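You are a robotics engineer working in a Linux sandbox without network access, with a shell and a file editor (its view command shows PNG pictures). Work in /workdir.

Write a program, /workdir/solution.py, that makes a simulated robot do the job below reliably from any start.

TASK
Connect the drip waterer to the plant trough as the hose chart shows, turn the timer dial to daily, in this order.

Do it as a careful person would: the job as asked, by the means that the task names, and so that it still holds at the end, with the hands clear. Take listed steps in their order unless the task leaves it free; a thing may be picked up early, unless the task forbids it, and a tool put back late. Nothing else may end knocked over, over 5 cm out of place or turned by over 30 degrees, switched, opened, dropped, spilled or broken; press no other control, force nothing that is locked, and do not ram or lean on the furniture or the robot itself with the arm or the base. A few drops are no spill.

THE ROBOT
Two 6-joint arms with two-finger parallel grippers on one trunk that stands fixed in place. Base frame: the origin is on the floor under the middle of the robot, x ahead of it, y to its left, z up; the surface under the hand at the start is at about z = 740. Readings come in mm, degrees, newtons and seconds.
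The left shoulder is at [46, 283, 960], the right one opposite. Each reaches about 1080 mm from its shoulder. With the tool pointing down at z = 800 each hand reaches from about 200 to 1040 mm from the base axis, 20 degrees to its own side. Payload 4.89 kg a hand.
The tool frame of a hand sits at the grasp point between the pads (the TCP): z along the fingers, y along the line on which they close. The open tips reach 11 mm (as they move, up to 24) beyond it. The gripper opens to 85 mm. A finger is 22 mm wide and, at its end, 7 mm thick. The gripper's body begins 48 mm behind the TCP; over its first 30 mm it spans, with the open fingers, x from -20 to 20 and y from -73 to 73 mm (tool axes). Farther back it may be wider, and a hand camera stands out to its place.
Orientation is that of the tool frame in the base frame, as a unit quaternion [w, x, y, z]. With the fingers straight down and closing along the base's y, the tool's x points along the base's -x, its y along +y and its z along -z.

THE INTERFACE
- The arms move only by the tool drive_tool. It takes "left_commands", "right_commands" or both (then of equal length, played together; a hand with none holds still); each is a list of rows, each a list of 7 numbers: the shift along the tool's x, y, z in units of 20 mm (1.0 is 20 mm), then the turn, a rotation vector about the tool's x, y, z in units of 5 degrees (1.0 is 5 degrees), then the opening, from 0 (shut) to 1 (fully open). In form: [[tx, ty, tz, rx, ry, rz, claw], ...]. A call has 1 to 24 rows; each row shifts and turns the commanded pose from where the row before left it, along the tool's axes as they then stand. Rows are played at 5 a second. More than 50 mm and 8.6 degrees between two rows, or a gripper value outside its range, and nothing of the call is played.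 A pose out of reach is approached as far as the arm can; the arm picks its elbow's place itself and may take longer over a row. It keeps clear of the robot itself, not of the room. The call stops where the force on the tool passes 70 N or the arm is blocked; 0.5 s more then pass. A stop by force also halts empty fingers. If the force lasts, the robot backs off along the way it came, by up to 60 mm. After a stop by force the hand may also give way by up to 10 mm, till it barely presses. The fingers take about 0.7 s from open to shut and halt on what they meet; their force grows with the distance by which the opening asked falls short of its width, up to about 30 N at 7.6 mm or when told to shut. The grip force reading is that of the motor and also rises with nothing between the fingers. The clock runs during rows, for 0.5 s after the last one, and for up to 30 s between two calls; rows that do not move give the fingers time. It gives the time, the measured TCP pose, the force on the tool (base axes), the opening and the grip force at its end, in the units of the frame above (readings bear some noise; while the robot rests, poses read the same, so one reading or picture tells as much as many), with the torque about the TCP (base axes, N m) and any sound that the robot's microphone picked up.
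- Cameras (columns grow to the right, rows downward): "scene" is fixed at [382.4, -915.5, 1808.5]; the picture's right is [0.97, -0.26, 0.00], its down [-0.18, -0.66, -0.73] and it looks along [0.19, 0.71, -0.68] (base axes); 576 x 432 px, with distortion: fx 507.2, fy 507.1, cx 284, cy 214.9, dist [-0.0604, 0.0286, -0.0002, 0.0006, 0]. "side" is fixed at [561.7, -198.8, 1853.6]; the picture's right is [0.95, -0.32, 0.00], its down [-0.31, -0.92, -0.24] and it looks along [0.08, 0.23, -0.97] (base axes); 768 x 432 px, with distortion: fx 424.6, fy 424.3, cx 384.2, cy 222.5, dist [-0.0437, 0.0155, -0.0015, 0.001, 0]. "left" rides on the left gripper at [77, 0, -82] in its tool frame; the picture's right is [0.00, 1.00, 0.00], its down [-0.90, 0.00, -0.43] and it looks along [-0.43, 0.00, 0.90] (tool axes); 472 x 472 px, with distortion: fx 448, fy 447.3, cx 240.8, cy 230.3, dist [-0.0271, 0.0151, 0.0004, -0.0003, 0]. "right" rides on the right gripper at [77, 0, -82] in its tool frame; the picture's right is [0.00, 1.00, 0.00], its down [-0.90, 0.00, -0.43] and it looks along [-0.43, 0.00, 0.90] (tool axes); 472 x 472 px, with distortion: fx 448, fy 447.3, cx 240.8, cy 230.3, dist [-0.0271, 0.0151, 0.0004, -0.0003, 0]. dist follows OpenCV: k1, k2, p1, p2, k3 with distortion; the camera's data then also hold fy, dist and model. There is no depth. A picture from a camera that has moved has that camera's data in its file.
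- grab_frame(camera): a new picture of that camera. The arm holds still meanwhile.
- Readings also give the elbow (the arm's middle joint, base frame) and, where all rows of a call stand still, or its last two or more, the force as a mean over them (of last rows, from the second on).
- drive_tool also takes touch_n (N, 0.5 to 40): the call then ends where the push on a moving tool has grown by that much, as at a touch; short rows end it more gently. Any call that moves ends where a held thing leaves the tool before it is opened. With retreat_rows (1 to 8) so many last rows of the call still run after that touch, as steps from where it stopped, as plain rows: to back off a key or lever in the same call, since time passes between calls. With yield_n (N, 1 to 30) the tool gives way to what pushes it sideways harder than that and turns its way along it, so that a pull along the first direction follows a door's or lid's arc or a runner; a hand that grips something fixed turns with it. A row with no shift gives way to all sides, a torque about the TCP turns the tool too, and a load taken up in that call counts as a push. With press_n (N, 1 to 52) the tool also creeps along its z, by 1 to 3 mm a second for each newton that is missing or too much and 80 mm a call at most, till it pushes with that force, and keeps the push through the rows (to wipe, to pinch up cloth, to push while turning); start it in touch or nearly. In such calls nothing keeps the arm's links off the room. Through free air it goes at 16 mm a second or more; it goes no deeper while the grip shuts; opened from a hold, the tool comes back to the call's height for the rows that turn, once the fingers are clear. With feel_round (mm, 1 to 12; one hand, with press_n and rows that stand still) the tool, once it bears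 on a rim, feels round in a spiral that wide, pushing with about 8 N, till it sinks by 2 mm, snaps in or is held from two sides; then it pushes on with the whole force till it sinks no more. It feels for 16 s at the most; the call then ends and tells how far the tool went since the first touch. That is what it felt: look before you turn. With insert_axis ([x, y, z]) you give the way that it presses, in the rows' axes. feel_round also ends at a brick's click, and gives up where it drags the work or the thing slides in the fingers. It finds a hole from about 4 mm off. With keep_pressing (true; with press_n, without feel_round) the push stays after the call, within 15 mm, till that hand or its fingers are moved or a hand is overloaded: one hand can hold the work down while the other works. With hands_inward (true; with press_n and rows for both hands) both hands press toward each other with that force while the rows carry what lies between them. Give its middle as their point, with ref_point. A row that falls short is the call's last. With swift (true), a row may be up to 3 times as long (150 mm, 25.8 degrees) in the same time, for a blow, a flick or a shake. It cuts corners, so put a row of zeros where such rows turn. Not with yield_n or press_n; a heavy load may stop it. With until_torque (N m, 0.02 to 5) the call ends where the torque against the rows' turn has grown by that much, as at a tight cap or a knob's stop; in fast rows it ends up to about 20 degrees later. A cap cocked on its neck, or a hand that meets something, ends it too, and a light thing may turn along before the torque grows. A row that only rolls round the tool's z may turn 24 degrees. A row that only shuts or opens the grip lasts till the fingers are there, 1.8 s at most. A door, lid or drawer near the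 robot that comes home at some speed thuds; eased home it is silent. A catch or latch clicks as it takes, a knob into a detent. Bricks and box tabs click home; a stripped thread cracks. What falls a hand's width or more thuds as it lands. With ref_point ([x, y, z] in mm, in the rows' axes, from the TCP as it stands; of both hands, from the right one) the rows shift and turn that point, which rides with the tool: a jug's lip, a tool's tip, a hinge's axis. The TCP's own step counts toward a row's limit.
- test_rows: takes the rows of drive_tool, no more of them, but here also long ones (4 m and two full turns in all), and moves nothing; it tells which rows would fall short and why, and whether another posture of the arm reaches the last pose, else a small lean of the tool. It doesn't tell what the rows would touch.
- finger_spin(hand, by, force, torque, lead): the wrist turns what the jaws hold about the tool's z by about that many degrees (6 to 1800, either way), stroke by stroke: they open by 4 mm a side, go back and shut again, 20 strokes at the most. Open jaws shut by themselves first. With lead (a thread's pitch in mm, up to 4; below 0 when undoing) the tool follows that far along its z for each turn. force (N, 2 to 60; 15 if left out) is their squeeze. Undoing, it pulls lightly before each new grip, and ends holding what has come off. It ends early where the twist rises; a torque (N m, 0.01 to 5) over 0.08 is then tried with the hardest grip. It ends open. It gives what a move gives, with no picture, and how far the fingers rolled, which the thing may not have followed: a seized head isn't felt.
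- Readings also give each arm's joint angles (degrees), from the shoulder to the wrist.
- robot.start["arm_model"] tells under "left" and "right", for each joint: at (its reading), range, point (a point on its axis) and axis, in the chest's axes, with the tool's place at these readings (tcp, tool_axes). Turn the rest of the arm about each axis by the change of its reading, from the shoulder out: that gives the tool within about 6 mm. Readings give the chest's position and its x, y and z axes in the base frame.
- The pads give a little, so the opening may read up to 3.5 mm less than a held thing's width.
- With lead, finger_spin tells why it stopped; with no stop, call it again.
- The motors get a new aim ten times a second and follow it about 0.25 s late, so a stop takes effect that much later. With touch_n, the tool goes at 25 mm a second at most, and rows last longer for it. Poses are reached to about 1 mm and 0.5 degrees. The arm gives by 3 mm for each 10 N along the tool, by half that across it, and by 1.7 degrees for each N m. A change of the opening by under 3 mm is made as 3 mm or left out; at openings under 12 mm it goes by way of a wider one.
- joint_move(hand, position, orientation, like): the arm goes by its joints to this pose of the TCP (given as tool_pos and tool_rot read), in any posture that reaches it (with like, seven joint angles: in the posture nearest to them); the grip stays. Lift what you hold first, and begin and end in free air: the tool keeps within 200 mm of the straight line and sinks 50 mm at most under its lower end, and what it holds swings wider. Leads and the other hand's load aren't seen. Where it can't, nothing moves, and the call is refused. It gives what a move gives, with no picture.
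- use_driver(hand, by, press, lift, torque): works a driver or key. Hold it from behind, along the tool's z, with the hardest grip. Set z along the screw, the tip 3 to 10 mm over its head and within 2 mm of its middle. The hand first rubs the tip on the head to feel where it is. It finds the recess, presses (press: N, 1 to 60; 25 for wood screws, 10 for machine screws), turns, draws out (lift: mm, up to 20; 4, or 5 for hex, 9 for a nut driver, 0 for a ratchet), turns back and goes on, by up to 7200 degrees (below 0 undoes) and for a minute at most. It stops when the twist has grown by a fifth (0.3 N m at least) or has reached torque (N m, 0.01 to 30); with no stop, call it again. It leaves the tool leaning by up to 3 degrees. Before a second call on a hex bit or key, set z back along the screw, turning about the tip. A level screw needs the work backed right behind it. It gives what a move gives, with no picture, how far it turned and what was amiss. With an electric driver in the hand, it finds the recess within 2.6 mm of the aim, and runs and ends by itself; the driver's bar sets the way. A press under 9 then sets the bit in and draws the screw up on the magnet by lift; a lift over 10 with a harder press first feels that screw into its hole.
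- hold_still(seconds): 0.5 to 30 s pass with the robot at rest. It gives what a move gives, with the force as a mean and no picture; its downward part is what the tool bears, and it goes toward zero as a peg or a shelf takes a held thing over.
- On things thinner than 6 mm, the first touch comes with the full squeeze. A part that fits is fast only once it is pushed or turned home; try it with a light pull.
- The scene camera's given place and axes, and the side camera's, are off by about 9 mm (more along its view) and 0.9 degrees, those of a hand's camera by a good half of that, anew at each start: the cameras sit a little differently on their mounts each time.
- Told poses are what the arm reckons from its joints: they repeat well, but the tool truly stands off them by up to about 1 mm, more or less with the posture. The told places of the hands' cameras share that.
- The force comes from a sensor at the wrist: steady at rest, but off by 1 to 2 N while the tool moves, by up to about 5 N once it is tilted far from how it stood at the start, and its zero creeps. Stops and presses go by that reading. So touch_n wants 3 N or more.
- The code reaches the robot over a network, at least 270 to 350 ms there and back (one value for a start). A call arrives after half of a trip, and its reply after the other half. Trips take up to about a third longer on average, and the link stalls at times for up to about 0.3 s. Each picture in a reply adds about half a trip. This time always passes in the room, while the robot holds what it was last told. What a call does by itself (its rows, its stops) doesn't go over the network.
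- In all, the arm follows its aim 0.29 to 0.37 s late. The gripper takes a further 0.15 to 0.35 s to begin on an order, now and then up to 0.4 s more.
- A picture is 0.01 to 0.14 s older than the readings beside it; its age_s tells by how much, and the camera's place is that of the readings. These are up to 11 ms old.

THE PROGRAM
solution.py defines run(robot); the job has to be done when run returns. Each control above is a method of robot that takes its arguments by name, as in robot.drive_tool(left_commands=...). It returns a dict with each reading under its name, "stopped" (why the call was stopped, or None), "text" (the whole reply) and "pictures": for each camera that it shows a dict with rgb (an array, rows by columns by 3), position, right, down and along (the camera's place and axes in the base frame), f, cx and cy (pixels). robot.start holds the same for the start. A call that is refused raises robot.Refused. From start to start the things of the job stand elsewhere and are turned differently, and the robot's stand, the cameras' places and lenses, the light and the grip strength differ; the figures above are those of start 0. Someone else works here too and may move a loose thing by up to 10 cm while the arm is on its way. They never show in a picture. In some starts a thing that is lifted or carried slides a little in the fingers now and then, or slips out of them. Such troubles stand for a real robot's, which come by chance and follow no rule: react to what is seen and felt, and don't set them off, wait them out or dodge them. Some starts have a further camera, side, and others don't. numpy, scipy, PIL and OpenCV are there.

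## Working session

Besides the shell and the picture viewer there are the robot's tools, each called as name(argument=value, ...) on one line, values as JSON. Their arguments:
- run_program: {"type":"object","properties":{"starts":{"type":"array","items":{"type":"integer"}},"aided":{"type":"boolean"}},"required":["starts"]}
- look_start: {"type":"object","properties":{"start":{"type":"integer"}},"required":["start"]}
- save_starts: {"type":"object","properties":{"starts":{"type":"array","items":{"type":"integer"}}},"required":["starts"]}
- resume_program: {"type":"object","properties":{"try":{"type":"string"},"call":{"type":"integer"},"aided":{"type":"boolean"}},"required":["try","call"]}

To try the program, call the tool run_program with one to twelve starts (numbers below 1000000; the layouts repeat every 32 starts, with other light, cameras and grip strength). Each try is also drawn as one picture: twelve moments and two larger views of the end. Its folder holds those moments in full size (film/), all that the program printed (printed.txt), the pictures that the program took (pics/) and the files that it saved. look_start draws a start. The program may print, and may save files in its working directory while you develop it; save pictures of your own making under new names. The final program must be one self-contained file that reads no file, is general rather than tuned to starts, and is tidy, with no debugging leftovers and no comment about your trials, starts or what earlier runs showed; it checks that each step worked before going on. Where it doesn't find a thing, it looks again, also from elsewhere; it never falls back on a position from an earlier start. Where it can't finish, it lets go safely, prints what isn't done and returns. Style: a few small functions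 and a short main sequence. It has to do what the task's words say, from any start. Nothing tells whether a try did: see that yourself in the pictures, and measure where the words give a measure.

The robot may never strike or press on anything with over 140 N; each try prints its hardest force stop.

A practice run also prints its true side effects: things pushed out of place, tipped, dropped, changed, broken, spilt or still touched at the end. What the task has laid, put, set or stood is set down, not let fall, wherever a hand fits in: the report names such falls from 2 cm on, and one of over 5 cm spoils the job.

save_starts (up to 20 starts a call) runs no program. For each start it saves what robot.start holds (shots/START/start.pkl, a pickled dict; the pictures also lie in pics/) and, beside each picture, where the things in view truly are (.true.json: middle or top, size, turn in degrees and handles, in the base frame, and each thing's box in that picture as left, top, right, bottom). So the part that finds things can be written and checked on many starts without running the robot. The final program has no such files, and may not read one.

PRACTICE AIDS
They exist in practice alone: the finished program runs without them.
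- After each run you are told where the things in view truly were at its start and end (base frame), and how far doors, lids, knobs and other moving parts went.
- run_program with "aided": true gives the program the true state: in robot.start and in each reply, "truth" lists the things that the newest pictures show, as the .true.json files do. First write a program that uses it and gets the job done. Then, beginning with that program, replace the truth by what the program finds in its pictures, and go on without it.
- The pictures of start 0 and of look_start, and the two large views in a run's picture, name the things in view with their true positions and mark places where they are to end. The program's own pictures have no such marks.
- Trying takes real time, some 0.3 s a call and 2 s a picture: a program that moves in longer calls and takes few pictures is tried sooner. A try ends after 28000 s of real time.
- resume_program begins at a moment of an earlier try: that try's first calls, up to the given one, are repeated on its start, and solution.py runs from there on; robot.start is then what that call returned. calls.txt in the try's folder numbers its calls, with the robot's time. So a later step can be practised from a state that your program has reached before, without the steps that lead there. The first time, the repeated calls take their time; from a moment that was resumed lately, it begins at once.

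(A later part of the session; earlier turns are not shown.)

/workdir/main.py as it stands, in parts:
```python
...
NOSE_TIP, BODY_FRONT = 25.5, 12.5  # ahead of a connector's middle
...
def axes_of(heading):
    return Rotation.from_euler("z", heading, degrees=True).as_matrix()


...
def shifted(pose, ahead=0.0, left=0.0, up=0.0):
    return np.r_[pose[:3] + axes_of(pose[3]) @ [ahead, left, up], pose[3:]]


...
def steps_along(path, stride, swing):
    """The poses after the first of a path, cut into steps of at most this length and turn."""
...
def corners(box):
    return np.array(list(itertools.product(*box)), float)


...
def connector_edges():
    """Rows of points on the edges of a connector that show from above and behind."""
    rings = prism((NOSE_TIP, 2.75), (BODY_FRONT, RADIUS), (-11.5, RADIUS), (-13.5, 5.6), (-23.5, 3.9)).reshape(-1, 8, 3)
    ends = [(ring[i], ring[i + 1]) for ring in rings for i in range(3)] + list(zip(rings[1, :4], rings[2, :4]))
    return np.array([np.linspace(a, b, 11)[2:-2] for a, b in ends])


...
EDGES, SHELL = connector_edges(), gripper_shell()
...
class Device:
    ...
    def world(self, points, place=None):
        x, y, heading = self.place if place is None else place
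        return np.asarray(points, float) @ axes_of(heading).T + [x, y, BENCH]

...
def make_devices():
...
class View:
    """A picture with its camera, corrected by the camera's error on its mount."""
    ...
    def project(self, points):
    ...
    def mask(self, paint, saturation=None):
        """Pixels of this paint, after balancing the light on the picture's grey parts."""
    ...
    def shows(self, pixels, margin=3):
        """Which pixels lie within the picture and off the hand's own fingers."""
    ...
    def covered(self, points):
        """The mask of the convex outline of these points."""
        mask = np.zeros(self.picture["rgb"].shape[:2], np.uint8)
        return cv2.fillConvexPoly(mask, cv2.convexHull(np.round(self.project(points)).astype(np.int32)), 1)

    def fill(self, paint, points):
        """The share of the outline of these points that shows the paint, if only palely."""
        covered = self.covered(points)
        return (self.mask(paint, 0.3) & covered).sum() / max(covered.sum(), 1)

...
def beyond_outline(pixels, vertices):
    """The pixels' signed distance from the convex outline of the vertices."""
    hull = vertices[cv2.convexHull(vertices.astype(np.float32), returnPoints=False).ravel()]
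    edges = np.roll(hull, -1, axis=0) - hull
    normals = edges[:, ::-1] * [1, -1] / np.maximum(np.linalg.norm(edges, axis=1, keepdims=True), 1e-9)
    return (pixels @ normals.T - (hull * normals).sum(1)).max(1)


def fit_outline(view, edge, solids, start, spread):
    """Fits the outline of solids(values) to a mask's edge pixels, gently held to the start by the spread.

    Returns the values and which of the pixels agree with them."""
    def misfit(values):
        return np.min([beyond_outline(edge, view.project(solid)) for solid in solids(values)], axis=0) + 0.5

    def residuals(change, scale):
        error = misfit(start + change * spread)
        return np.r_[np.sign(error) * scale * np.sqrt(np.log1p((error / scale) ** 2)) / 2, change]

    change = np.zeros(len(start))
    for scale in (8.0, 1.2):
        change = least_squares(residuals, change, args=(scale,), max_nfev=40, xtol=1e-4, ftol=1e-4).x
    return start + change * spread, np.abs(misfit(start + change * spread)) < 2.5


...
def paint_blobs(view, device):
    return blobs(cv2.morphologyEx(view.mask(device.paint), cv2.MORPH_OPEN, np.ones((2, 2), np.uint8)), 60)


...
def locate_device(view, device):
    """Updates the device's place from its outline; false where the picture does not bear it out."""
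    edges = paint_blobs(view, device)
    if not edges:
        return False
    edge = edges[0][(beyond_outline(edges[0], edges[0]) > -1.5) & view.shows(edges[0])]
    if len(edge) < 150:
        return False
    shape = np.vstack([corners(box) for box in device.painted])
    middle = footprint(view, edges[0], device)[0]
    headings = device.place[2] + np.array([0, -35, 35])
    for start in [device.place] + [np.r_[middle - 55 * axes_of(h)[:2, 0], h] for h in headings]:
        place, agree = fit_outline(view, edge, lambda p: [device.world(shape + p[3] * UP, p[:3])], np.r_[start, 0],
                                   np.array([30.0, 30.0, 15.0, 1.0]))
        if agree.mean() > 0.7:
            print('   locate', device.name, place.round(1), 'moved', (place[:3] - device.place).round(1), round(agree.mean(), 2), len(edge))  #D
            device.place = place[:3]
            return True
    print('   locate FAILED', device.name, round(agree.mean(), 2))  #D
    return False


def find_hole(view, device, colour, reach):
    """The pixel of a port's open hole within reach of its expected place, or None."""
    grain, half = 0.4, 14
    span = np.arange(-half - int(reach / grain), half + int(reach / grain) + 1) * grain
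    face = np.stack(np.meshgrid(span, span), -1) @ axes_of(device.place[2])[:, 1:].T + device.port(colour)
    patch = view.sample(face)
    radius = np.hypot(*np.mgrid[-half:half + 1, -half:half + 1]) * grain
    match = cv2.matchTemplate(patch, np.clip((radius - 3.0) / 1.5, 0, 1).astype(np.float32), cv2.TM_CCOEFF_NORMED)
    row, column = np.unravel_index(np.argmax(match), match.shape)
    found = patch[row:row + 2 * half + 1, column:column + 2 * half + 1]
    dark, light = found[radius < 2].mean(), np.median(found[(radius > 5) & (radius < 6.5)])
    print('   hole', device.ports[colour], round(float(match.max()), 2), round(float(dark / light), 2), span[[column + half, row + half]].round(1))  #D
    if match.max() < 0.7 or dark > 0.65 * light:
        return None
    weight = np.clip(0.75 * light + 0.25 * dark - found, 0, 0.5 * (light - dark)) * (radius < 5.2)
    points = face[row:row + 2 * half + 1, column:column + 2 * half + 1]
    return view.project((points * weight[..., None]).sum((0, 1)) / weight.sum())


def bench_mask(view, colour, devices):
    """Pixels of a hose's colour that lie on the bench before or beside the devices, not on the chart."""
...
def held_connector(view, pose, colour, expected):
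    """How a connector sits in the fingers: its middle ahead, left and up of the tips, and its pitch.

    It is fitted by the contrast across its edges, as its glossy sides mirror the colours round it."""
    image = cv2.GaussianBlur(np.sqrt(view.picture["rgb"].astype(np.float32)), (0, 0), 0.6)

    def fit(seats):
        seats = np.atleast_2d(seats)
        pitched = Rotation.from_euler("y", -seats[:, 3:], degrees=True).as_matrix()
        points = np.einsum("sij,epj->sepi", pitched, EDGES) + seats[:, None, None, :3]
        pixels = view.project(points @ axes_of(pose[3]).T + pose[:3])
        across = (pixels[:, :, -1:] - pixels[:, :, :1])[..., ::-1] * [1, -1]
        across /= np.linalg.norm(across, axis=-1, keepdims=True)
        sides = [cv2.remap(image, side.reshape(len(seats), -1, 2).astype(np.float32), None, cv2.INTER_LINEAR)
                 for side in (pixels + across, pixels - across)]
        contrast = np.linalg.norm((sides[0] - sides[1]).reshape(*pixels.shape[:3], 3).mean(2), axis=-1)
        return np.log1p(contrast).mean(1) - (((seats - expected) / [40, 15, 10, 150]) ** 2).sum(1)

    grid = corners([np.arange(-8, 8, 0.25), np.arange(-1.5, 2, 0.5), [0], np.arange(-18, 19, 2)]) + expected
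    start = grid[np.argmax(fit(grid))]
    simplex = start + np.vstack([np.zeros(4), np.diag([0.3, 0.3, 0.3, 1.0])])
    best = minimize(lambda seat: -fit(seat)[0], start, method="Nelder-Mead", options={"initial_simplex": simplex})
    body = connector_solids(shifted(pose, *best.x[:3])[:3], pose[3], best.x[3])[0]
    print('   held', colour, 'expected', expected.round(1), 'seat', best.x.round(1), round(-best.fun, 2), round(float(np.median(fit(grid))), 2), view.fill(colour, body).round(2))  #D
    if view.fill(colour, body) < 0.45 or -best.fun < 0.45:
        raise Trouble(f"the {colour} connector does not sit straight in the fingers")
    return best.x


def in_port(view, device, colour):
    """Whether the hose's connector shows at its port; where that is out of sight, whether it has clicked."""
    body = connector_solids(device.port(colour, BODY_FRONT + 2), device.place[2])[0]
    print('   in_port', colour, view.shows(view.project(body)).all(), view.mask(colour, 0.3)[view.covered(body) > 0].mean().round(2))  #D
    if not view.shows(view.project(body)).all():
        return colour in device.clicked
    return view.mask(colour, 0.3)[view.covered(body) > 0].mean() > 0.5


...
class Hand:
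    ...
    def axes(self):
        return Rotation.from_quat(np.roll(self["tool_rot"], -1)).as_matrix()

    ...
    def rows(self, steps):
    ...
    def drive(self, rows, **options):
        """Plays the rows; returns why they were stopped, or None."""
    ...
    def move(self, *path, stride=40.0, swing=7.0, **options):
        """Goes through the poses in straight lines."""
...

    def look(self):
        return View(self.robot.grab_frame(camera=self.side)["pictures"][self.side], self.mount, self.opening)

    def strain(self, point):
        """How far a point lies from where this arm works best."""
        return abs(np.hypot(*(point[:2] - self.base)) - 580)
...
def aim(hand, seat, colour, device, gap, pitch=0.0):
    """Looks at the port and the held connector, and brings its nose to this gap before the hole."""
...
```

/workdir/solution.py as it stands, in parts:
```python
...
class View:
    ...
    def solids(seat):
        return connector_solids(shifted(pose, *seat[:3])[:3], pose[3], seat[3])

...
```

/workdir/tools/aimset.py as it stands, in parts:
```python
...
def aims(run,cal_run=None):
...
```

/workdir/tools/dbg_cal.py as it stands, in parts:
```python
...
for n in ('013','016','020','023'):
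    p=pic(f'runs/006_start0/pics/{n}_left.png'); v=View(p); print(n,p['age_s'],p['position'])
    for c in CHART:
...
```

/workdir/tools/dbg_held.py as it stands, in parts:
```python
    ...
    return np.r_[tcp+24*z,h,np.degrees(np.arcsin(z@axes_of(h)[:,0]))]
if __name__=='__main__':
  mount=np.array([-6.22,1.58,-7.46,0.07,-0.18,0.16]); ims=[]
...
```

```bash
cd /workdir && cat > /tmp/ov.py <<'E'
import sys; sys.path[:0]=['.','tools']
from aimset import *
np.set_printoptions(precision=2,suppress=True,linewidth=170)
ims=[]
for f,v,pose,c in aims(sys.argv[1]):
    if f.split('/')[-1][:3] not in sys.argv[2:]: continue
    seat=held_connector(v,pose,c,np.array([2.5,0,3.6,0]))
    K=5; x0,y0,w,h=205,235,72,160
    im=cv2.resize(v.picture['rgb'][y0:y0+h,x0:x0+w,::-1],None,fx=K,fy=K,interpolation=cv2.INTER_CUBIC); im=(255*(im/255.)**.6).astype(np.uint8)
    ax=Rotation.from_euler("ZY",[pose[3],-seat[3]],degrees=True).as_matrix()
    for q in v.project(EDGES@ax.T+shifted(pose,*seat[:3])[:3]).reshape(-1,2): cv2.circle(im,tuple(np.round((q-[x0,y0]+.5)*K).astype(int)),1,(255,255,0))
    ims.append(im)
cv2.imwrite('view/a.png',np.hstack(ims))
E
python3 /tmp/ov.py 007_start31 125 127 257 260 302; grep -n -e PUSH -e 'held [ybr]' -e went runs/007_start31/printed.txt | cut -c1-160 | head -40
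```

```text
   held blue expected [2.5 0.  3.6 0. ] seat [2.9 0.1 3.4 0.6] 0.77 0.33 0.91
   held blue expected [2.5 0.  3.6 0. ] seat [ 7.4  0.1  3.6 16.1] 0.73 0.35 0.82
   held red expected [2.5 0.  3.6 0. ] seat [ 2.8  0.1  3.8 -5.8] 0.64 0.33 0.85
   held red expected [2.5 0.  3.6 0. ] seat [ 9.5  0.1  3.4 11.7] 0.66 0.36 0.72
   held red expected [2.5 0.  3.6 0. ] seat [ 7.6 -0.1  3.5 14.5] 0.73 0.38 0.75
40:   held blue expected [2.9 0.  3.7 0. ] seat [2.8 0.5 3.7 0.2] 0.67
41:   held blue expected [2.8 0.5 3.7 0.2] seat [ 2.7  0.1  3.3 -1.2] 0.63
60:   held yellow expected [2.3 0.  3.7 0. ] seat [2.5 0.4 3.7 1.4] 0.64
61:   held yellow expected [2.5 0.4 3.7 1.4] seat [ 2.2 -0.1  3.1 -0.4] 0.69
63:   held yellow expected [ 2.2 -0.1  3.1  0. ] seat [2.2 0.  3.  0.2] 0.67
65:       117.9 left [492.9 261.6 775.2  51.3  12. ] [-0.9 -1.1  0.3] ['the left tool went since the first touch: [7.1, 8.9, 1.6]', 'heard: snap', 'stopped in r
66:   PUSH yellow waterer 20 short -0.1 snap [-12.4  -0.2   0.2]
103:   held blue expected [1.6 0.  3.5 0. ] seat [1.5 1.1 3.5 0.1] 0.57
104:   held blue expected [1.5 1.1 3.5 0.1] seat [ 1.4 -0.4  3.3 -1.7] 0.6
106:   held blue expected [ 1.3 -0.4  3.4  0. ] seat [ 1.3 -0.6  3.4  1.2] 0.66
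108:       199.3 right [589.3 183.3 775.4  51.   12. ] [-1.3 -1.5  0.6] ['the right tool went since the first touch: [6.8, 8.2, 2.0]', 'heard: snap', 'stopped i
109:   PUSH blue waterer 20 short -0.3 snap [-12.2   0.5   0.8]
144:   held red expected [2.2 0.  3.8 0. ] seat [2.3 0.5 3.8 0.5] 0.67
145:   held red expected [2.3 0.5 3.8 0.5] seat [ 2.3  0.5  3.4 -0.7] 0.63
194:   held red expected [2.6 0.  3.7 0. ] seat [ 2.3  0.8  3.6 -0.9] 0.46
195:   held red expected [ 2.3  0.8  3.6 -0.9] seat [ 2.2  0.2  3.3 -3.3] 0.5
197:   held red expected [2.  0.2 3.4 0. ] seat [ 2.2  0.   3.5 -0.3] 0.52
199:       476.9 left [537.1 219.  775.5  49.7  15.1] [-0.4 -0.7  0. ] ['the left tool went since the first touch: [3.1, 4.0, 1.5]', 'stopped in row 3 (left han
200:   PUSH red waterer 20 short 5.4 None [-17.9   0.7   1.1]
201:   PUSH red waterer 26 short 5.3 None [-17.8   1.1   1.3]
202:       496.9 left [535.9 219.8 774.9  49.2  15.9] [  0.8 -12.1  -5. ] ['the left tool went since the first touch: [-1.1, -0.8, -1.0]']
203:   PUSH red waterer 30 short 5.6 None [-18.1   2.1   0.4]
227:   held red expected [2.7 0.  3.5 0. ] seat [2.5 0.4 3.4 0. ] 0.7
228:   held red expected [2.5 0.4 3.4 0. ] seat [ 2.5  0.1  3.2 -1. ] 0.6
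230:   held red expected [2.5 0.1 3.2 0. ] seat [ 2.6 -0.1  3.2  0.5] 0.62
232:       580.2 left [536.8 220.2 776.1  50.2  12. ] [-1.  -1.2  0.2] ['the left tool went since the first touch: [3.9, 5.0, 1.6]', 'stopped in row 3 (left han
233:   PUSH red waterer 20 short 4.2 None [-16.7   0.2   1.3]
234:   PUSH red waterer 26 short 4.2 None [-16.7   0.2   1.6]
235:       599.1 left [566.3 260.2 773.8  49.    6.4] [-10.7 -13.1   0.9] ['the left tool went since the first touch: [29.9, 42.4, -2.4]', 'heard: snap']
236:   PUSH red waterer 30 short -45.4 snap [32.9  2.9 -1.1]
```

View /workdir/view/a.png

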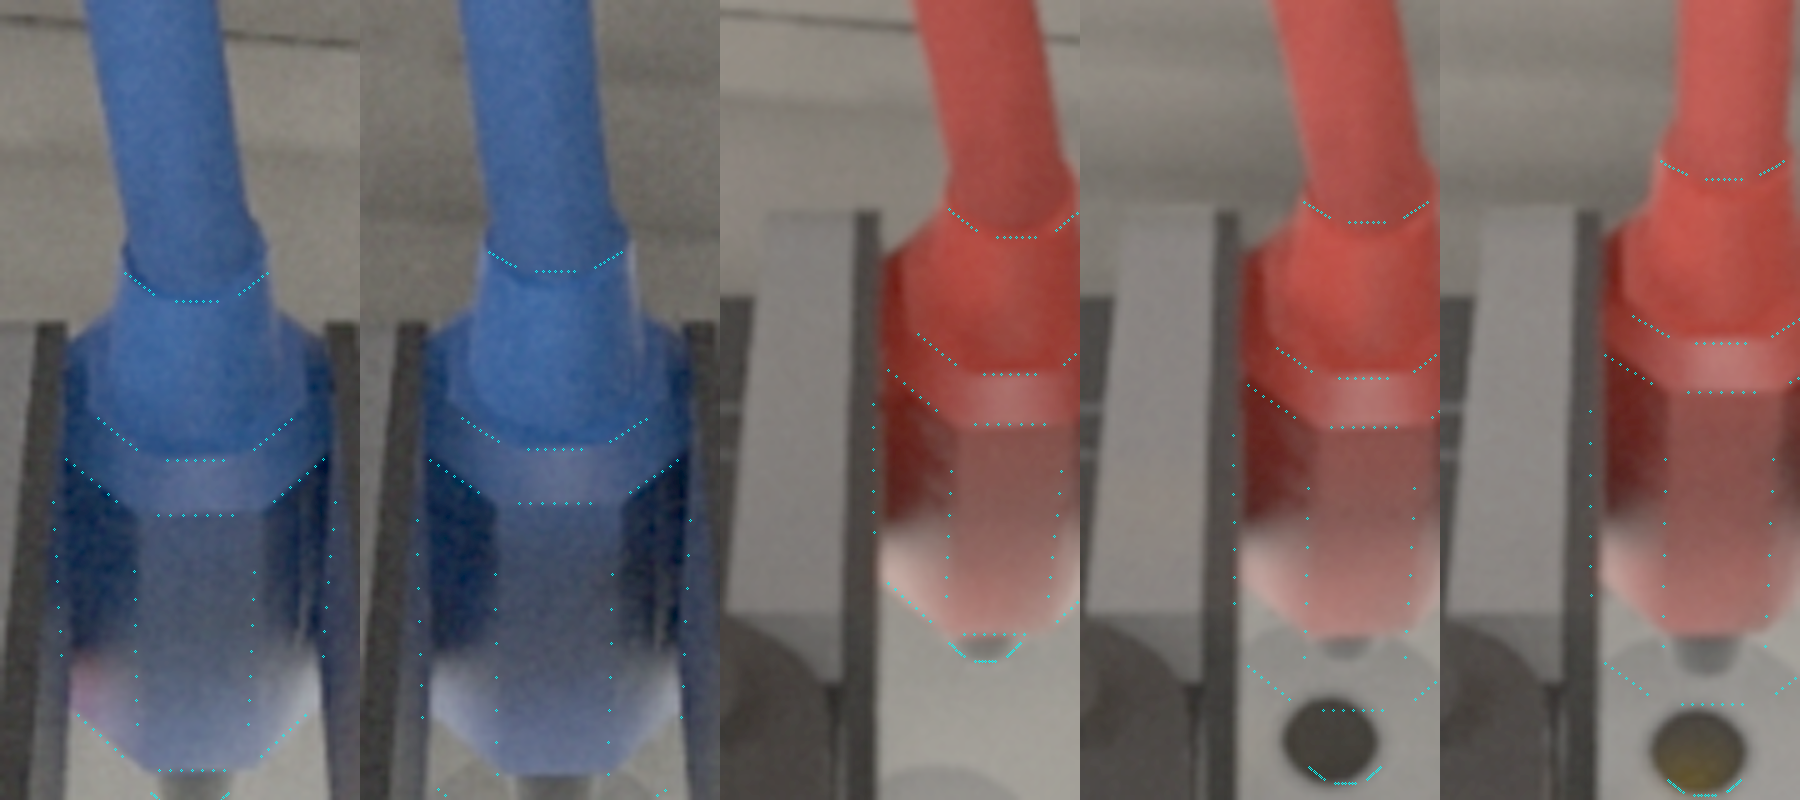

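```bash
cd /workdir && cat > /tmp/ev2.py <<'E'
import sys,time,io,contextlib,pickle; sys.path[:0]=['.','tools']
from aimset import *
import main
np.set_printoptions(precision=2,suppress=True,linewidth=170)
data=[]
for run,cal in (('003_start19',None),('004_start16',None),('005_start16',None),('006_start0',None),('007_start0',None),('007_start4',None),('007_start17',None),('007_start31',None),('008_start31','007_start31'),('009_start31','007_start31'),('010_start31','007_start31'),('011_start17','007_start17'),('012_start13',None)):
    try: data+=aims(run,cal)
    except Exception as e: print(run,e)
print(len(data))
src=open('main.py').read()
variants={'log':src,
 'tanh':src.replace('np.log1p(contrast).mean(1)','1.5*np.tanh(contrast/0.8).mean(1)'),
 'log nonose':src.replace('(NOSE_TIP, 2.75), (BODY_FRONT','(BODY_FRONT').replace('zip(rings[1, :4], rings[2, :4])','zip(rings[0, :4], rings[1, :4])'),
 'tanh nonose':src.replace('np.log1p(contrast).mean(1)','1.5*np.tanh(contrast/0.8).mean(1)').replace('(NOSE_TIP, 2.75), (BODY_FRONT','(BODY_FRONT').replace('zip(rings[1, :4], rings[2, :4])','zip(rings[0, :4], rings[1, :4])')}
from multiprocessing import Pool
def one(name):
    ns={'__name__':'main'}; exec(variants[name].replace('-best.fun < 0.45','False').replace('return best.x\n','return np.r_[best.x,-best.fun]\n'),ns); out=[]
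    for f,v,pose,c in data:
        with contextlib.redirect_stdout(io.StringIO()):
            try: out.append(ns['held_connector'](v,pose,c,np.array([2.5,0,3.6,0])))
            except Exception as e: out.append(np.full(5,np.nan))
    return np.array(out)
res=dict(zip(variants,Pool(4).map(one,list(variants))))
tilt=np.array([d[2][4] for d in data])
for n,r in res.items():
    d=r[:,3]-(tilt-15); print(n,'median',np.nanmedian(d).round(2),'mad',np.nanmedian(abs(d-np.nanmedian(d))).round(2),'out',(abs(d-.7)>3).sum(),'score',np.nanpercentile(r[:,4],[0,5,50]).round(2),'nan',np.isnan(d).sum())
P=np.array([r[:,3] for r in res.values()]).T-(tilt-15)[:,None]
for d,p in zip(data,P):
    if (abs(p-.7)>3).any(): print(d[0][5:],d[3],d[2][4].round(1),p.round(1))
E
nproc; time python3 /tmp/ev2.py
```

```text
2
99
log median 0.67 mad 0.61 out 20 score [0.64 0.72 0.86] nan 0
tanh median 0.01 mad 0.88 out 24 score [1.05 1.13 1.23] nan 0
log nonose median 0.5 mad 0.77 out 21 score [0.63 0.66 0.81] nan 0
tanh nonose median 0.12 mad 1.18 out 23 score [1.05 1.09 1.2 ] nan 0
006_start0/pics/056_left.png red 15.0 [-1.9 -2.7 -2.9 -2.9]
006_start0/pics/058_left.png red 18.9 [ 11.6  -3.6 -11.9 -11.9]
006_start0/pics/079_left.png yellow 15.6 [-2.1 -3.2 -3.2 -4.2]
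006_start0/pics/081_left.png yellow 17.5 [ -2.1  -3.1  -3.1 -10.2]
007_start0/pics/161_right.png yellow 25.2 [-10.1  -9.8 -10.3  -9.9]
007_start0/pics/163_right.png yellow 25.6 [-9.5 -8.9 -9.5 -8.5]
007_start4/pics/116_right.png red 15.2 [ 0.2  0.5 -0.2 -7.7]
007_start4/pics/118_right.png red 15.8 [-0.1 -0.1  0.3 -6.9]
007_start17/pics/149_left.png yellow 16.8 [12.2 -1.2 -0.1  0.2]
007_start17/pics/169_left.png red 17.5 [11.8 -0.6 -0.  -1.5]
007_start31/pics/127_right.png blue 17.1 [14.1  1.3  1.9  1.7]
007_start31/pics/257_left.png red 15.0 [-5.8 -6.  -4.9 -5. ]
007_start31/pics/260_left.png red 18.1 [ 8.7 -5.5 -5.4 -5.1]
007_start31/pics/300_left.png red 15.2 [ -1.   -0.9  -0.2 -10.3]
007_start31/pics/302_left.png red 16.2 [13.3 -1.1 -1.  -1.2]
009_start31/pics/281_left.png red 18.7 [ 4.3 -5.9 -5.7 -5.8]
009_start31/pics/286_left.png red 18.5 [-5.7 -5.7 -5.6 -5.6]
009_start31/pics/296_left.png red 15.0 [ 5.8 -6.2 -5.7 -5.1]
009_start31/pics/301_left.png red 15.1 [ 3.6 -6.  -5.9 -5.9]
009_start31/pics/324_left.png red 18.7 [-5.7 -6.2 -5.6 -6.2]
010_start31/pics/268_left.png red 20.6 [-5.4 -5.1 -5.3 -5.1]
010_start31/pics/273_left.png red 22.9 [ 4.1 -5.  -5.1 -4.4]
010_start31/pics/279_left.png red 24.6 [ 2.3 -4.4 -4.7 -4.1]
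010_start31/pics/284_left.png red 27.0 [-4.6 -3.7 -4.4 -3.1]
010_start31/pics/289_left.png red 28.8 [-3.4 -2.6 -3.3 -2.2]
010_start31/pics/295_left.png red 30.9 [-3.3 -3.1 -3.4 -3. ]
010_start31/pics/300_left.png red 22.7 [-3.4 -3.3 -3.2 -1.7]
010_start31/pics/305_left.png red 18.9 [-3.5 -3.4 -3.4 -4. ]
012_start13/pics/107_right.png red 18.4 [ 1.8 -3.7  1.2  0.7]
012_start13/pics/202_right.png blue 22.8 [ 1.1 -3.4  1.4 -7.2]
012_start13/pics/215_right.png blue 24.2 [ 1.7 -3.3  2.2  2.7]
real	2m34.330s
user	3m37.364s
sys	0m19.495s
```

```bash
cd /workdir && python3 - <<'E'
s=open('/tmp/ev2.py').read()
a=s.index("variants={"); b=s.index("from multi")
s=s[:a]+'''variants={'cap1.0':src.replace('np.log1p(contrast).mean(1)','np.log1p(contrast).clip(0,1.0).mean(1)'),
 'tanh1.6':src.replace('np.log1p(contrast).mean(1)','1.5*np.tanh(contrast/1.6).mean(1)'),
 'nose.5':src.replace('np.log1p(contrast).mean(1)','np.average(np.log1p(contrast),1,[.5]*3+[1]*16)'),
 'nose.5 front1.5':src.replace('np.log1p(contrast).mean(1)','np.average(np.log1p(contrast),1,[.5]*3+[1.5]*3+[1]*13)')}
'''+s[b:]
s=s.replace("Pool(4)","Pool(2)")
open('/tmp/ev2.py','w').write(s)
E
OMP_NUM_THREADS=1 OPENBLAS_NUM_THREADS=1 python3 /tmp/ev2.py
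```

```text
99
cap1.0 median 0.18 mad 0.71 out 22 score [0.6  0.66 0.75] nan 0
tanh1.6 median 0.38 mad 0.56 out 19 score [0.74 0.81 0.94] nan 0
nose.5 median 0.39 mad 0.63 out 19 score [0.62 0.69 0.84] nan 0
nose.5 front1.5 median 0.39 mad 0.69 out 20 score [0.63 0.69 0.87] nan 0
006_start0/pics/056_left.png red 15.0 [-2.7 -2.2 -2.  -2.3]
006_start0/pics/058_left.png red 18.9 [-2.4 -2.  -2.4 -2.2]
006_start0/pics/079_left.png yellow 15.6 [-3.4 -2.6 -2.2 -2.3]
006_start0/pics/081_left.png yellow 17.5 [-3.1 -2.8 -2.6 -2.4]
007_start0/pics/161_right.png yellow 25.2 [-10.2 -10.1 -10.1 -10.1]
007_start0/pics/163_right.png yellow 25.6 [-9.3 -9.6 -9.5 -9.5]
007_start31/pics/257_left.png red 15.0 [-5.8 -6.  -5.6 -5.5]
007_start31/pics/260_left.png red 18.1 [-6.1  8.7 -5.5 -5.4]
009_start31/pics/281_left.png red 18.7 [-5.7 -5.7 -5.5 -5.5]
009_start31/pics/286_left.png red 18.5 [-5.9 -5.6 -5.7 -5.7]
009_start31/pics/296_left.png red 15.0 [-6.2  5.3  5.7 -6.2]
009_start31/pics/301_left.png red 15.1 [-5.8 -5.8 -5.8 -5.8]
009_start31/pics/324_left.png red 18.7 [-6.2 -5.7 -5.7 -5.7]
010_start31/pics/268_left.png red 20.6 [-5.3 -5.4 -5.4 -5.3]
010_start31/pics/273_left.png red 22.9 [-5.1  4.5 -5.1 -5.1]
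010_start31/pics/279_left.png red 24.6 [-4.9 -4.9 -5.  -5. ]
010_start31/pics/284_left.png red 27.0 [-3.6 -4.2 -4.5 -4.5]
010_start31/pics/289_left.png red 28.8 [-3.  -3.2 -3.4 -3.4]
010_start31/pics/295_left.png red 30.9 [-2.9 -3.4 -3.3 -3.3]
010_start31/pics/300_left.png red 22.7 [-3.3 -3.3 -3.3 -3.5]
010_start31/pics/305_left.png red 18.9 [-3.3 -3.3 -3.5 -3.4]
012_start13/pics/215_right.png blue 24.2 [-3.3  1.7  1.9  2. ]
```

```bash
cd /workdir && python3 - <<'E'
s=open('main.py').read()
s=s.replace("return np.log1p(contrast).mean(1) - (((seats - expected) / [40, 15, 10, 150]) ** 2).sum(1)",
"return np.average(np.log1p(contrast), 1, weights) - (((seats - expected) / [25, 15, 10, 55]) ** 2).sum(1)")
s=s.replace('''astype(np.float32)), (0, 0), 0.6)

    def fit(seats):''','''astype(np.float32)), (0, 0), 0.6)
    weights = np.r_[[0.5] * 3, [1.5] * 3, np.ones(len(EDGES) - 6)]  # the port's hole can pass for the nose

    def fit(seats):''')
open('main.py','w').write(s)
E
cat tools/dbg_locate.py | head -30; cat > /tmp/loc.py <<'E'
import sys; sys.path[:0]=['.','tools']
from aimset import *
np.set_printoptions(precision=2,suppress=True,linewidth=170)
v=View(pic('runs/012_start31/pics/010_right.png'),np.zeros(6),85); w,t=make_devices()
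t.place=np.array([798.9,47.8,54.7]); locate_device(v,t)
K=2; im=cv2.resize(v.picture['rgb'][...,::-1],None,fx=K,fy=K,interpolation=cv2.INTER_CUBIC)
for k,e in enumerate(paint_blobs(v,t)):
    use=(beyond_outline(e,e)>-1.5)&v.shows(e)
    for q,u in zip(e,use): cv2.circle(im,tuple(np.round((q+.5)*K).astype(int)),1,(0,255,0) if u and k==0 else (255,0,255))
shape=np.vstack([corners(b) for b in t.painted])
cv2.polylines(im,[cv2.convexHull(np.round((v.project(t.world(shape))+.5)*K).astype(np.int32))],True,(255,255,0),1)
cv2.imwrite('view/a.png',im)
E
python3 /tmp/loc.py
```

```text
import sys,glob,json,pickle,io,contextlib; sys.path.insert(0,'.')
from main import *
np.set_printoptions(precision=1,suppress=True,linewidth=170)
ims=[]
for s in map(int,sys.argv[1:]):
    d=pickle.load(open(f'shots/{s}/start.pkl','rb'))
    devs=make_devices()
    V=[View(p) for k,p in d['pictures'].items() if k!='side']
    sp=[likely_spots(V,x) for x in devs]
    a,b=sp[0][0],sp[1][0]; hd=wrap(bearing(a-b)+90,bearing(a+b),180.)
    for x,p in zip(devs,(a,b)): x.place=np.r_[p-55*axes_of(hd)[:2,0],hd]
    for cn,x in zip(('left','right'),devs):
        v=View(d['pictures'][cn],opening=85); ok=locate_device(v,x)
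        im=v.picture['rgb'][...,::-1].copy()
        e=paint_blobs(v,x)
        if e:
            for p in e[0].astype(int): im[p[1],p[0]]=(255,0,255)
        shape=np.vstack([corners(b) for b in x.painted])
        cv2.polylines(im,[cv2.convexHull(np.round(v.project(x.world(shape))).astype(np.int32))],True,(255,255,0),1)
        cv2.putText(im,f'{s} {ok}',(5,15),0,.5,(255,0,255))
        ims.append(im)
while len(ims)%4: ims.append(ims[0]*0)
cv2.imwrite('view/a.png',np.vstack([np.hstack(ims[i:i+4]) for i in range(0,len(ims),4)]))
   locate trough [812.5  77.7  45.5   0. ] moved [13.6 29.9 -9.2] 1.0 196
```

View /workdir/view/a.png

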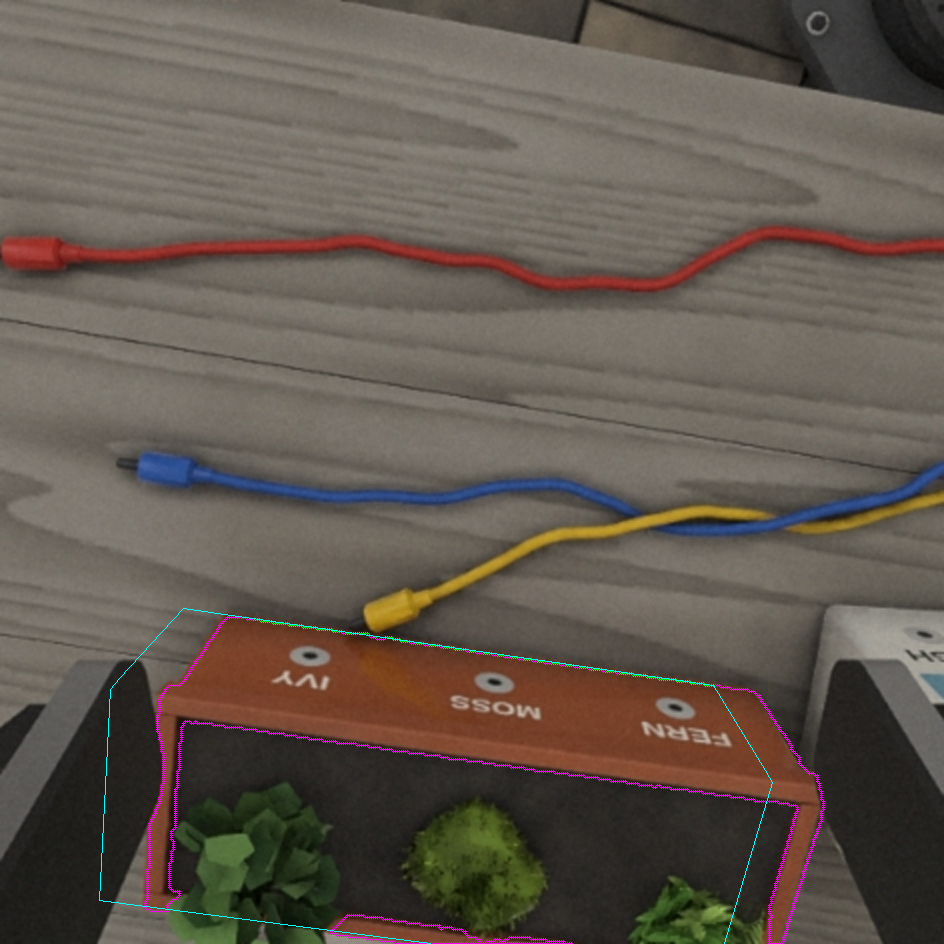

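```bash
cd /workdir && python3 - <<'E'
s=open('main.py').read()
def rep(a,b,n=1):
    global s
    assert s.count(a)>=1,a
    assert n==0 or s.count(a)==n,(a,s.count(a))
    s=s.replace(a,b)
# one-sided edge pixels
rep('''def fit_outline(view, edge, solids, start, spread):
    """Fits the outline of solids(values) to a mask's edge pixels, gently held to the start by the spread.

    Returns the values and which of the pixels agree with them."""
    def misfit(values):
        return np.min([beyond_outline(edge, view.project(solid)) for solid in solids(values)], axis=0) + 0.5
''','''def fit_outline(view, edge, solids, start, spread):
    """Fits the outline of solids(values) to a mask's edge pixels, gently held to the start by the spread.

    Where the view may be cut off, the pixels only have to lie within the outline.
    Returns the values and which of the pixels agree with them."""
    floor = np.where(view.shows(edge), -np.inf, 0)

    def misfit(values):
        return np.maximum(np.min([beyond_outline(edge, view.project(s)) for s in solids(values)], axis=0) + 0.5, floor)
''')
rep('''    edge = edges[0][(beyond_outline(edges[0], edges[0]) > -1.5) & view.shows(edges[0])]
    if len(edge) < 150:''','''    edge = edges[0][beyond_outline(edges[0], edges[0]) > -1.5]
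    if view.shows(edge).sum() < 150:''')
rep('''        if agree.mean() > 0.7:
            print('   locate',''','''        if agree[view.shows(edge)].mean() > 0.7:
            print('   locate',''')
rep('''    if match.max() < 0.7 or dark > 0.65 * light:
        return None
    weight = np.clip(0.75 * light + 0.25 * dark - found, 0, 0.5 * (light - dark)) * (radius < 5.2)
    points = face[row:row + 2 * half + 1, column:column + 2 * half + 1]
''','''    points = face[row:row + 2 * half + 1, column:column + 2 * half + 1]
    if match.max() < 0.7 or dark >= 0.65 * light or found.min() <= 0:
        return None
    weight = np.clip(0.75 * light + 0.25 * dark - found, 0, 0.5 * (light - dark)) * (radius < 5.2)
''')
rep("round(float(dark / light), 2)","round(float(dark / max(light, 1)), 2)")
rep('''    print('   in_port', colour, view.shows(view.project(body)).all(), view.mask(colour, 0.3)[view.covered(body) > 0].mean().round(2))  #D
    if not view.shows(view.project(body)).all():
        return colour in device.clicked
    return view.mask(colour, 0.3)[view.covered(body) > 0].mean() > 0.5
''','''    print('   in_port', colour, view.shows(view.project(body)).all(), view.fill(colour, body).round(2))  #D
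    return view.fill(colour, body) > 0.5 or (colour in device.clicked and not view.shows(view.project(body)).all())
''')
rep('''    def look(self):
        return View(self.robot.grab_frame(camera=self.side)["pictures"][self.side], self.mount, self.opening)
''','''    def look(self):
        reply = self.robot.grab_frame(camera=self.side)
        print('   look keys', [k for k in reply], ((reply['pictures'][self.side]['position'] - self['tool_pos']) @ self.axes()).round(2), self['tool_pos'], reply.get(self.side + '_tool_pos'))  #D
        return View(reply["pictures"][self.side], self.mount, self.opening)
''')
open('main.py','w').write(s)
E
python3 /tmp/loc.py; sed -n 44,62p runs/012_start13/calls.txt | tr '\n' ';'; grep -n -m3 -e PUSH -e SURVEY runs/012_start13/printed.txt
```

```text
   locate trough [793.   92.5  45.5   6.1] moved [-5.9 44.7 -9.2] 1.0 436
44 79.6 s drive_tool;45 80.0 s grab_frame;46 82.2 s drive_tool;47 82.5 s grab_frame;48 84.1 s drive_tool;49 89.1 s drive_tool;50 90.9 s drive_tool;51 92.7 s drive_tool;52 93.0 s test_rows;53 95.8 s drive_tool;54 96.1 s grab_frame;55 96.8 s test_rows;56 101.6 s drive_tool;57 101.9 s grab_frame;58 103.7 s drive_tool;59 106.7 s drive_tool;60 107.9 s drive_tool;61 109.7 s drive_tool;62 116.6 s drive_tool;27:SURVEY waterer set() 52.2
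44:   PUSH yellow waterer 0 19 tilt 17.0 went 15.4 snap [15.4 -0.7 -0.6] [-3.  -2.1  1. ]
45:SURVEY waterer {'yellow'} 92.7
```

```bash
cd /workdir && cat > /tmp/body.py <<'E'
    hand = hands[1]; device = waterer; colour = 'yellow'
    waterer.place = np.array([514.5, -355.8, -5.3])
    seat = aim(hand, np.array([2.5, 0, 3.9, 0]), colour, device, 16.0)
    for pitch, dyaw in ((0, 0), (2, 0), (-2, 0), (3.5, 0), (-3.5, 0), (0, 2), (0, -2), (0, 3.5)):
        device.place[2] = -5.3 + dyaw
        seat = aim(hand, seat, colour, device, 3.0, pitch)
        start = hand.pose()
        for force in (9, 12, 15, 18):
            hand.drive(hand.rows(steps_along([hand.pose(), shifted(start, 22)], 1.2, 7.0)), touch_n=force)
            went = (hand.pose() - start)[:3] @ axes_of(start[3])
            print('   PUSH', pitch, dyaw, force, 'tilt', start[4].round(1), 'went', went.round(1), hand.reading.get('heard'), hand['wrist_force'], hand['ft_torque'])
            if 'heard' in hand.reading: break
            hand.move(shifted(start, 1), stride=4.0)
        hand.move(shifted(start, -13), stride=3.0)
E
python3 tools/mkresume.py 012_start13 /tmp/body.py
```

```text
(no output)
```

resume_program(try="012_start13", call=44)

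```text
start 13: the program ran to its end; ended at 269 s after 86 calls; force stops 0; side effects: drip yellow hose a is still touched; picture: runs/013_start13/film.png
truly, at the start (base frame, mm): yellow hose middle [456.0, -602.0, 746.0]; yellow connector middle [405.0, -320.0, 747.0], turned -5.0 degrees; yellow connector middle [505.0, -884.0, 747.0], turned -171.0 degrees; red hose middle [357.0, -441.0, 744.0]; red connector middle [381.0, -153.0, 747.0], turned -9.0 degrees; red connector middle [334.0, -728.0, 747.0], turned -12.0 degrees; blue hose middle [476.0, -521.0, 745.0]; blue connector middle [446.0, -234.0, 747.0], turned -167.0 degrees; blue connector middle [521.0, -805.0, 748.0], turned 33.0 degrees; timer dial middle [561.0, -339.0, 879.0], turned to 0.0 degrees (shut 0.0, open 180.0); drip waterer middle [572.0, -364.0, 805.0], turned -95.0 degrees
truly, at the end (base frame, mm): yellow hose middle [416.0, -511.0, 751.0]; yellow connector middle [483.0, -294.0, 778.0], turned 163.0 degrees; yellow connector middle [479.0, -787.0, 748.0], turned 16.0 degrees; red hose middle [355.0, -441.0, 744.0]; red connector middle [381.0, -153.0, 747.0], turned -13.0 degrees; red connector middle [334.0, -729.0, 747.0], turned -14.0 degrees; blue hose middle [446.0, -483.0, 745.0]; blue connector middle [451.0, -197.0, 747.0], turned -23.0 degrees; blue connector middle [484.0, -759.0, 748.0], turned 112.0 degrees; timer dial middle [561.0, -338.0, 879.0], turned to 0.0 degrees (shut 0.0, open 180.0); drip waterer middle [572.0, -364.0, 805.0], turned -96.0 degrees; plant trough middle [596.0, -653.0, 815.0], turned -94.0 degrees
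truly, parts that move: timer dial turns from 0 (shut) to 180 (open) degrees: 0 at the start, 0 to 0 on the way, 0 at the end
 0.11 0.03]
   PUSH 3.5 0 18 tilt 18.5 went [11.4  0.  -0.9] None [-2.6 -0.5 -1.8] [-0.01  0.    0.02]
   look keys ['stopped', 'text', 'taken', 'pictures'] [ 78.69   0.42 -80.63] [ 470.4 -290.1  795.8] None
   held yellow expected [1.  0.9 3.9 3.5] seat [0.2 0.8 4.1 4.2] 1.01 0.35 0.94
   hole LOW 0.97 0.24 [0.4 0.4]
   PUSH -3.5 0 9 tilt 10.9 went [ 9.  -0.9  0.2] None [-1.9  0.3  0.2] [-0.05 -0.1   0.03]
   PUSH -3.5 0 12 tilt 10.9 went [ 9.3 -0.8  0.1] None [-0.6  0.4 -0.4] [-0.11 -0.17  0.02]
   PUSH -3.5 0 15 tilt 10.9 went [ 4.  -0.6 -0. ] None [-0.7 -0.5 -0.5] [ 0.   -0.11  0.04]
   PUSH -3.5 0 18 tilt 10.9 went [10.1 -0.5  0.2] None [ 0.  -2.1 -0.6] [-0.09 -0.19 -0.01]
   look keys ['stopped', 'text', 'taken', 'pictures'] [ 78.39   0.37 -80.74] [ 474.1 -290.8  798.5] None
   held yellow expected [ 0.7  0.8  4.  -3.5] seat [ 0.9  0.5  4.  -3.5] 1.05 0.33 0.94
   hole LOW 0.97 0.31 [0.  1.6]
   PUSH 0 2 9 tilt 14.6 went [ 9.3 -0.6 -0. ] None [-0.1 -0.6 -0.2] [-0.03 -0.13  0.03]
   PUSH 0 2 12 tilt 14.6 went [11.2 -0.9 -0.4] None [ 0.3 -1.5 -0.2] [-0.02  0.   -0.02]
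   PUSH 0 2 15 tilt 14.6 went [11.5 -0.9 -0.1] None [-0.7 -0.1 -0.3] [-0.04 -0.11  0.02]
   PUSH 0 2 18 tilt 14.6 went [15.7 -0.7 -0.1] snap [-1.2  0.1 -0.1] [-0.03 -0.02 -0.02]
       227.9 right [ 479.2 -292.3  773.5   -3.4   15. ] [ 0.3  0.2 -0.5] ['heard: pop']
   look keys ['stopped', 'text', 'taken', 'pictures'] [ 78.52   0.58 -80.79] [ 473.  -291.9  796.7] None
   held yellow expected [0.7 0.5 4.1 0. ] seat [1.1 0.9 3.9 0.4] 1.07 0.34 0.94
   hole LOW 0.98 0.3 [ 0.4 -2.8]
   PUSH 0 -2 9 tilt 14.6 went [10.8 -0.3 -0.3] None [-0.6 -0.1 -0.6] [-0.07 -0.05  0.03]
   PUSH 0 -2 12 tilt 14.6 went [11.5 -0.4 -0.3] None [ 0.3  0.  -0.2] [-0.06 -0.04  0.05]
   PUSH 0 -2 15 tilt 14.6 went [15.6 -0.8 -0.3] snap [ 8.2 -2.1 -1.8] [-0.06  0.09  0.01]
       248.3 right [ 475.2 -289.3  774.6   -7.6   14.7] [0.8 0.1 0.1] ['heard: pop']
   look keys ['stopped', 'text', 'taken', 'pictures'] [ 78.47   0.48 -80.7 ] [ 469.1 -288.5  797.8] None
   held yellow expected [1.2 0.9 3.9 0. ] seat [1.1 0.8 3.8 0.3] 1.04 0.33 0.94
   hole LOW 0.96 0.3 [0.4 3.2]
   PUSH 0 3.5 9 tilt 14.7 went [ 4.6 -1.1 -0.5] None [-1.  -2.6  0.2] [-0.04 -0.04 -0.04]
   PUSH 0 3.5 12 tilt 14.7 went [3.3 1.1 0.5] None [-0.5  0.3 -0.1] [-0.07  0.02  0.04]
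   PUSH 0 3.5 15 tilt 14.7 went [10.7 -1.4 -0.6] None [ 0.8 -1.7 -1.3] [-0.15 -0.1  -0.1 ]
   PUSH 0 3.5 18 tilt 14.7 went [3.3 1.  0.7] None [-1.4  0.2 -0.7] [-0.07 -0.06  0.04]
```

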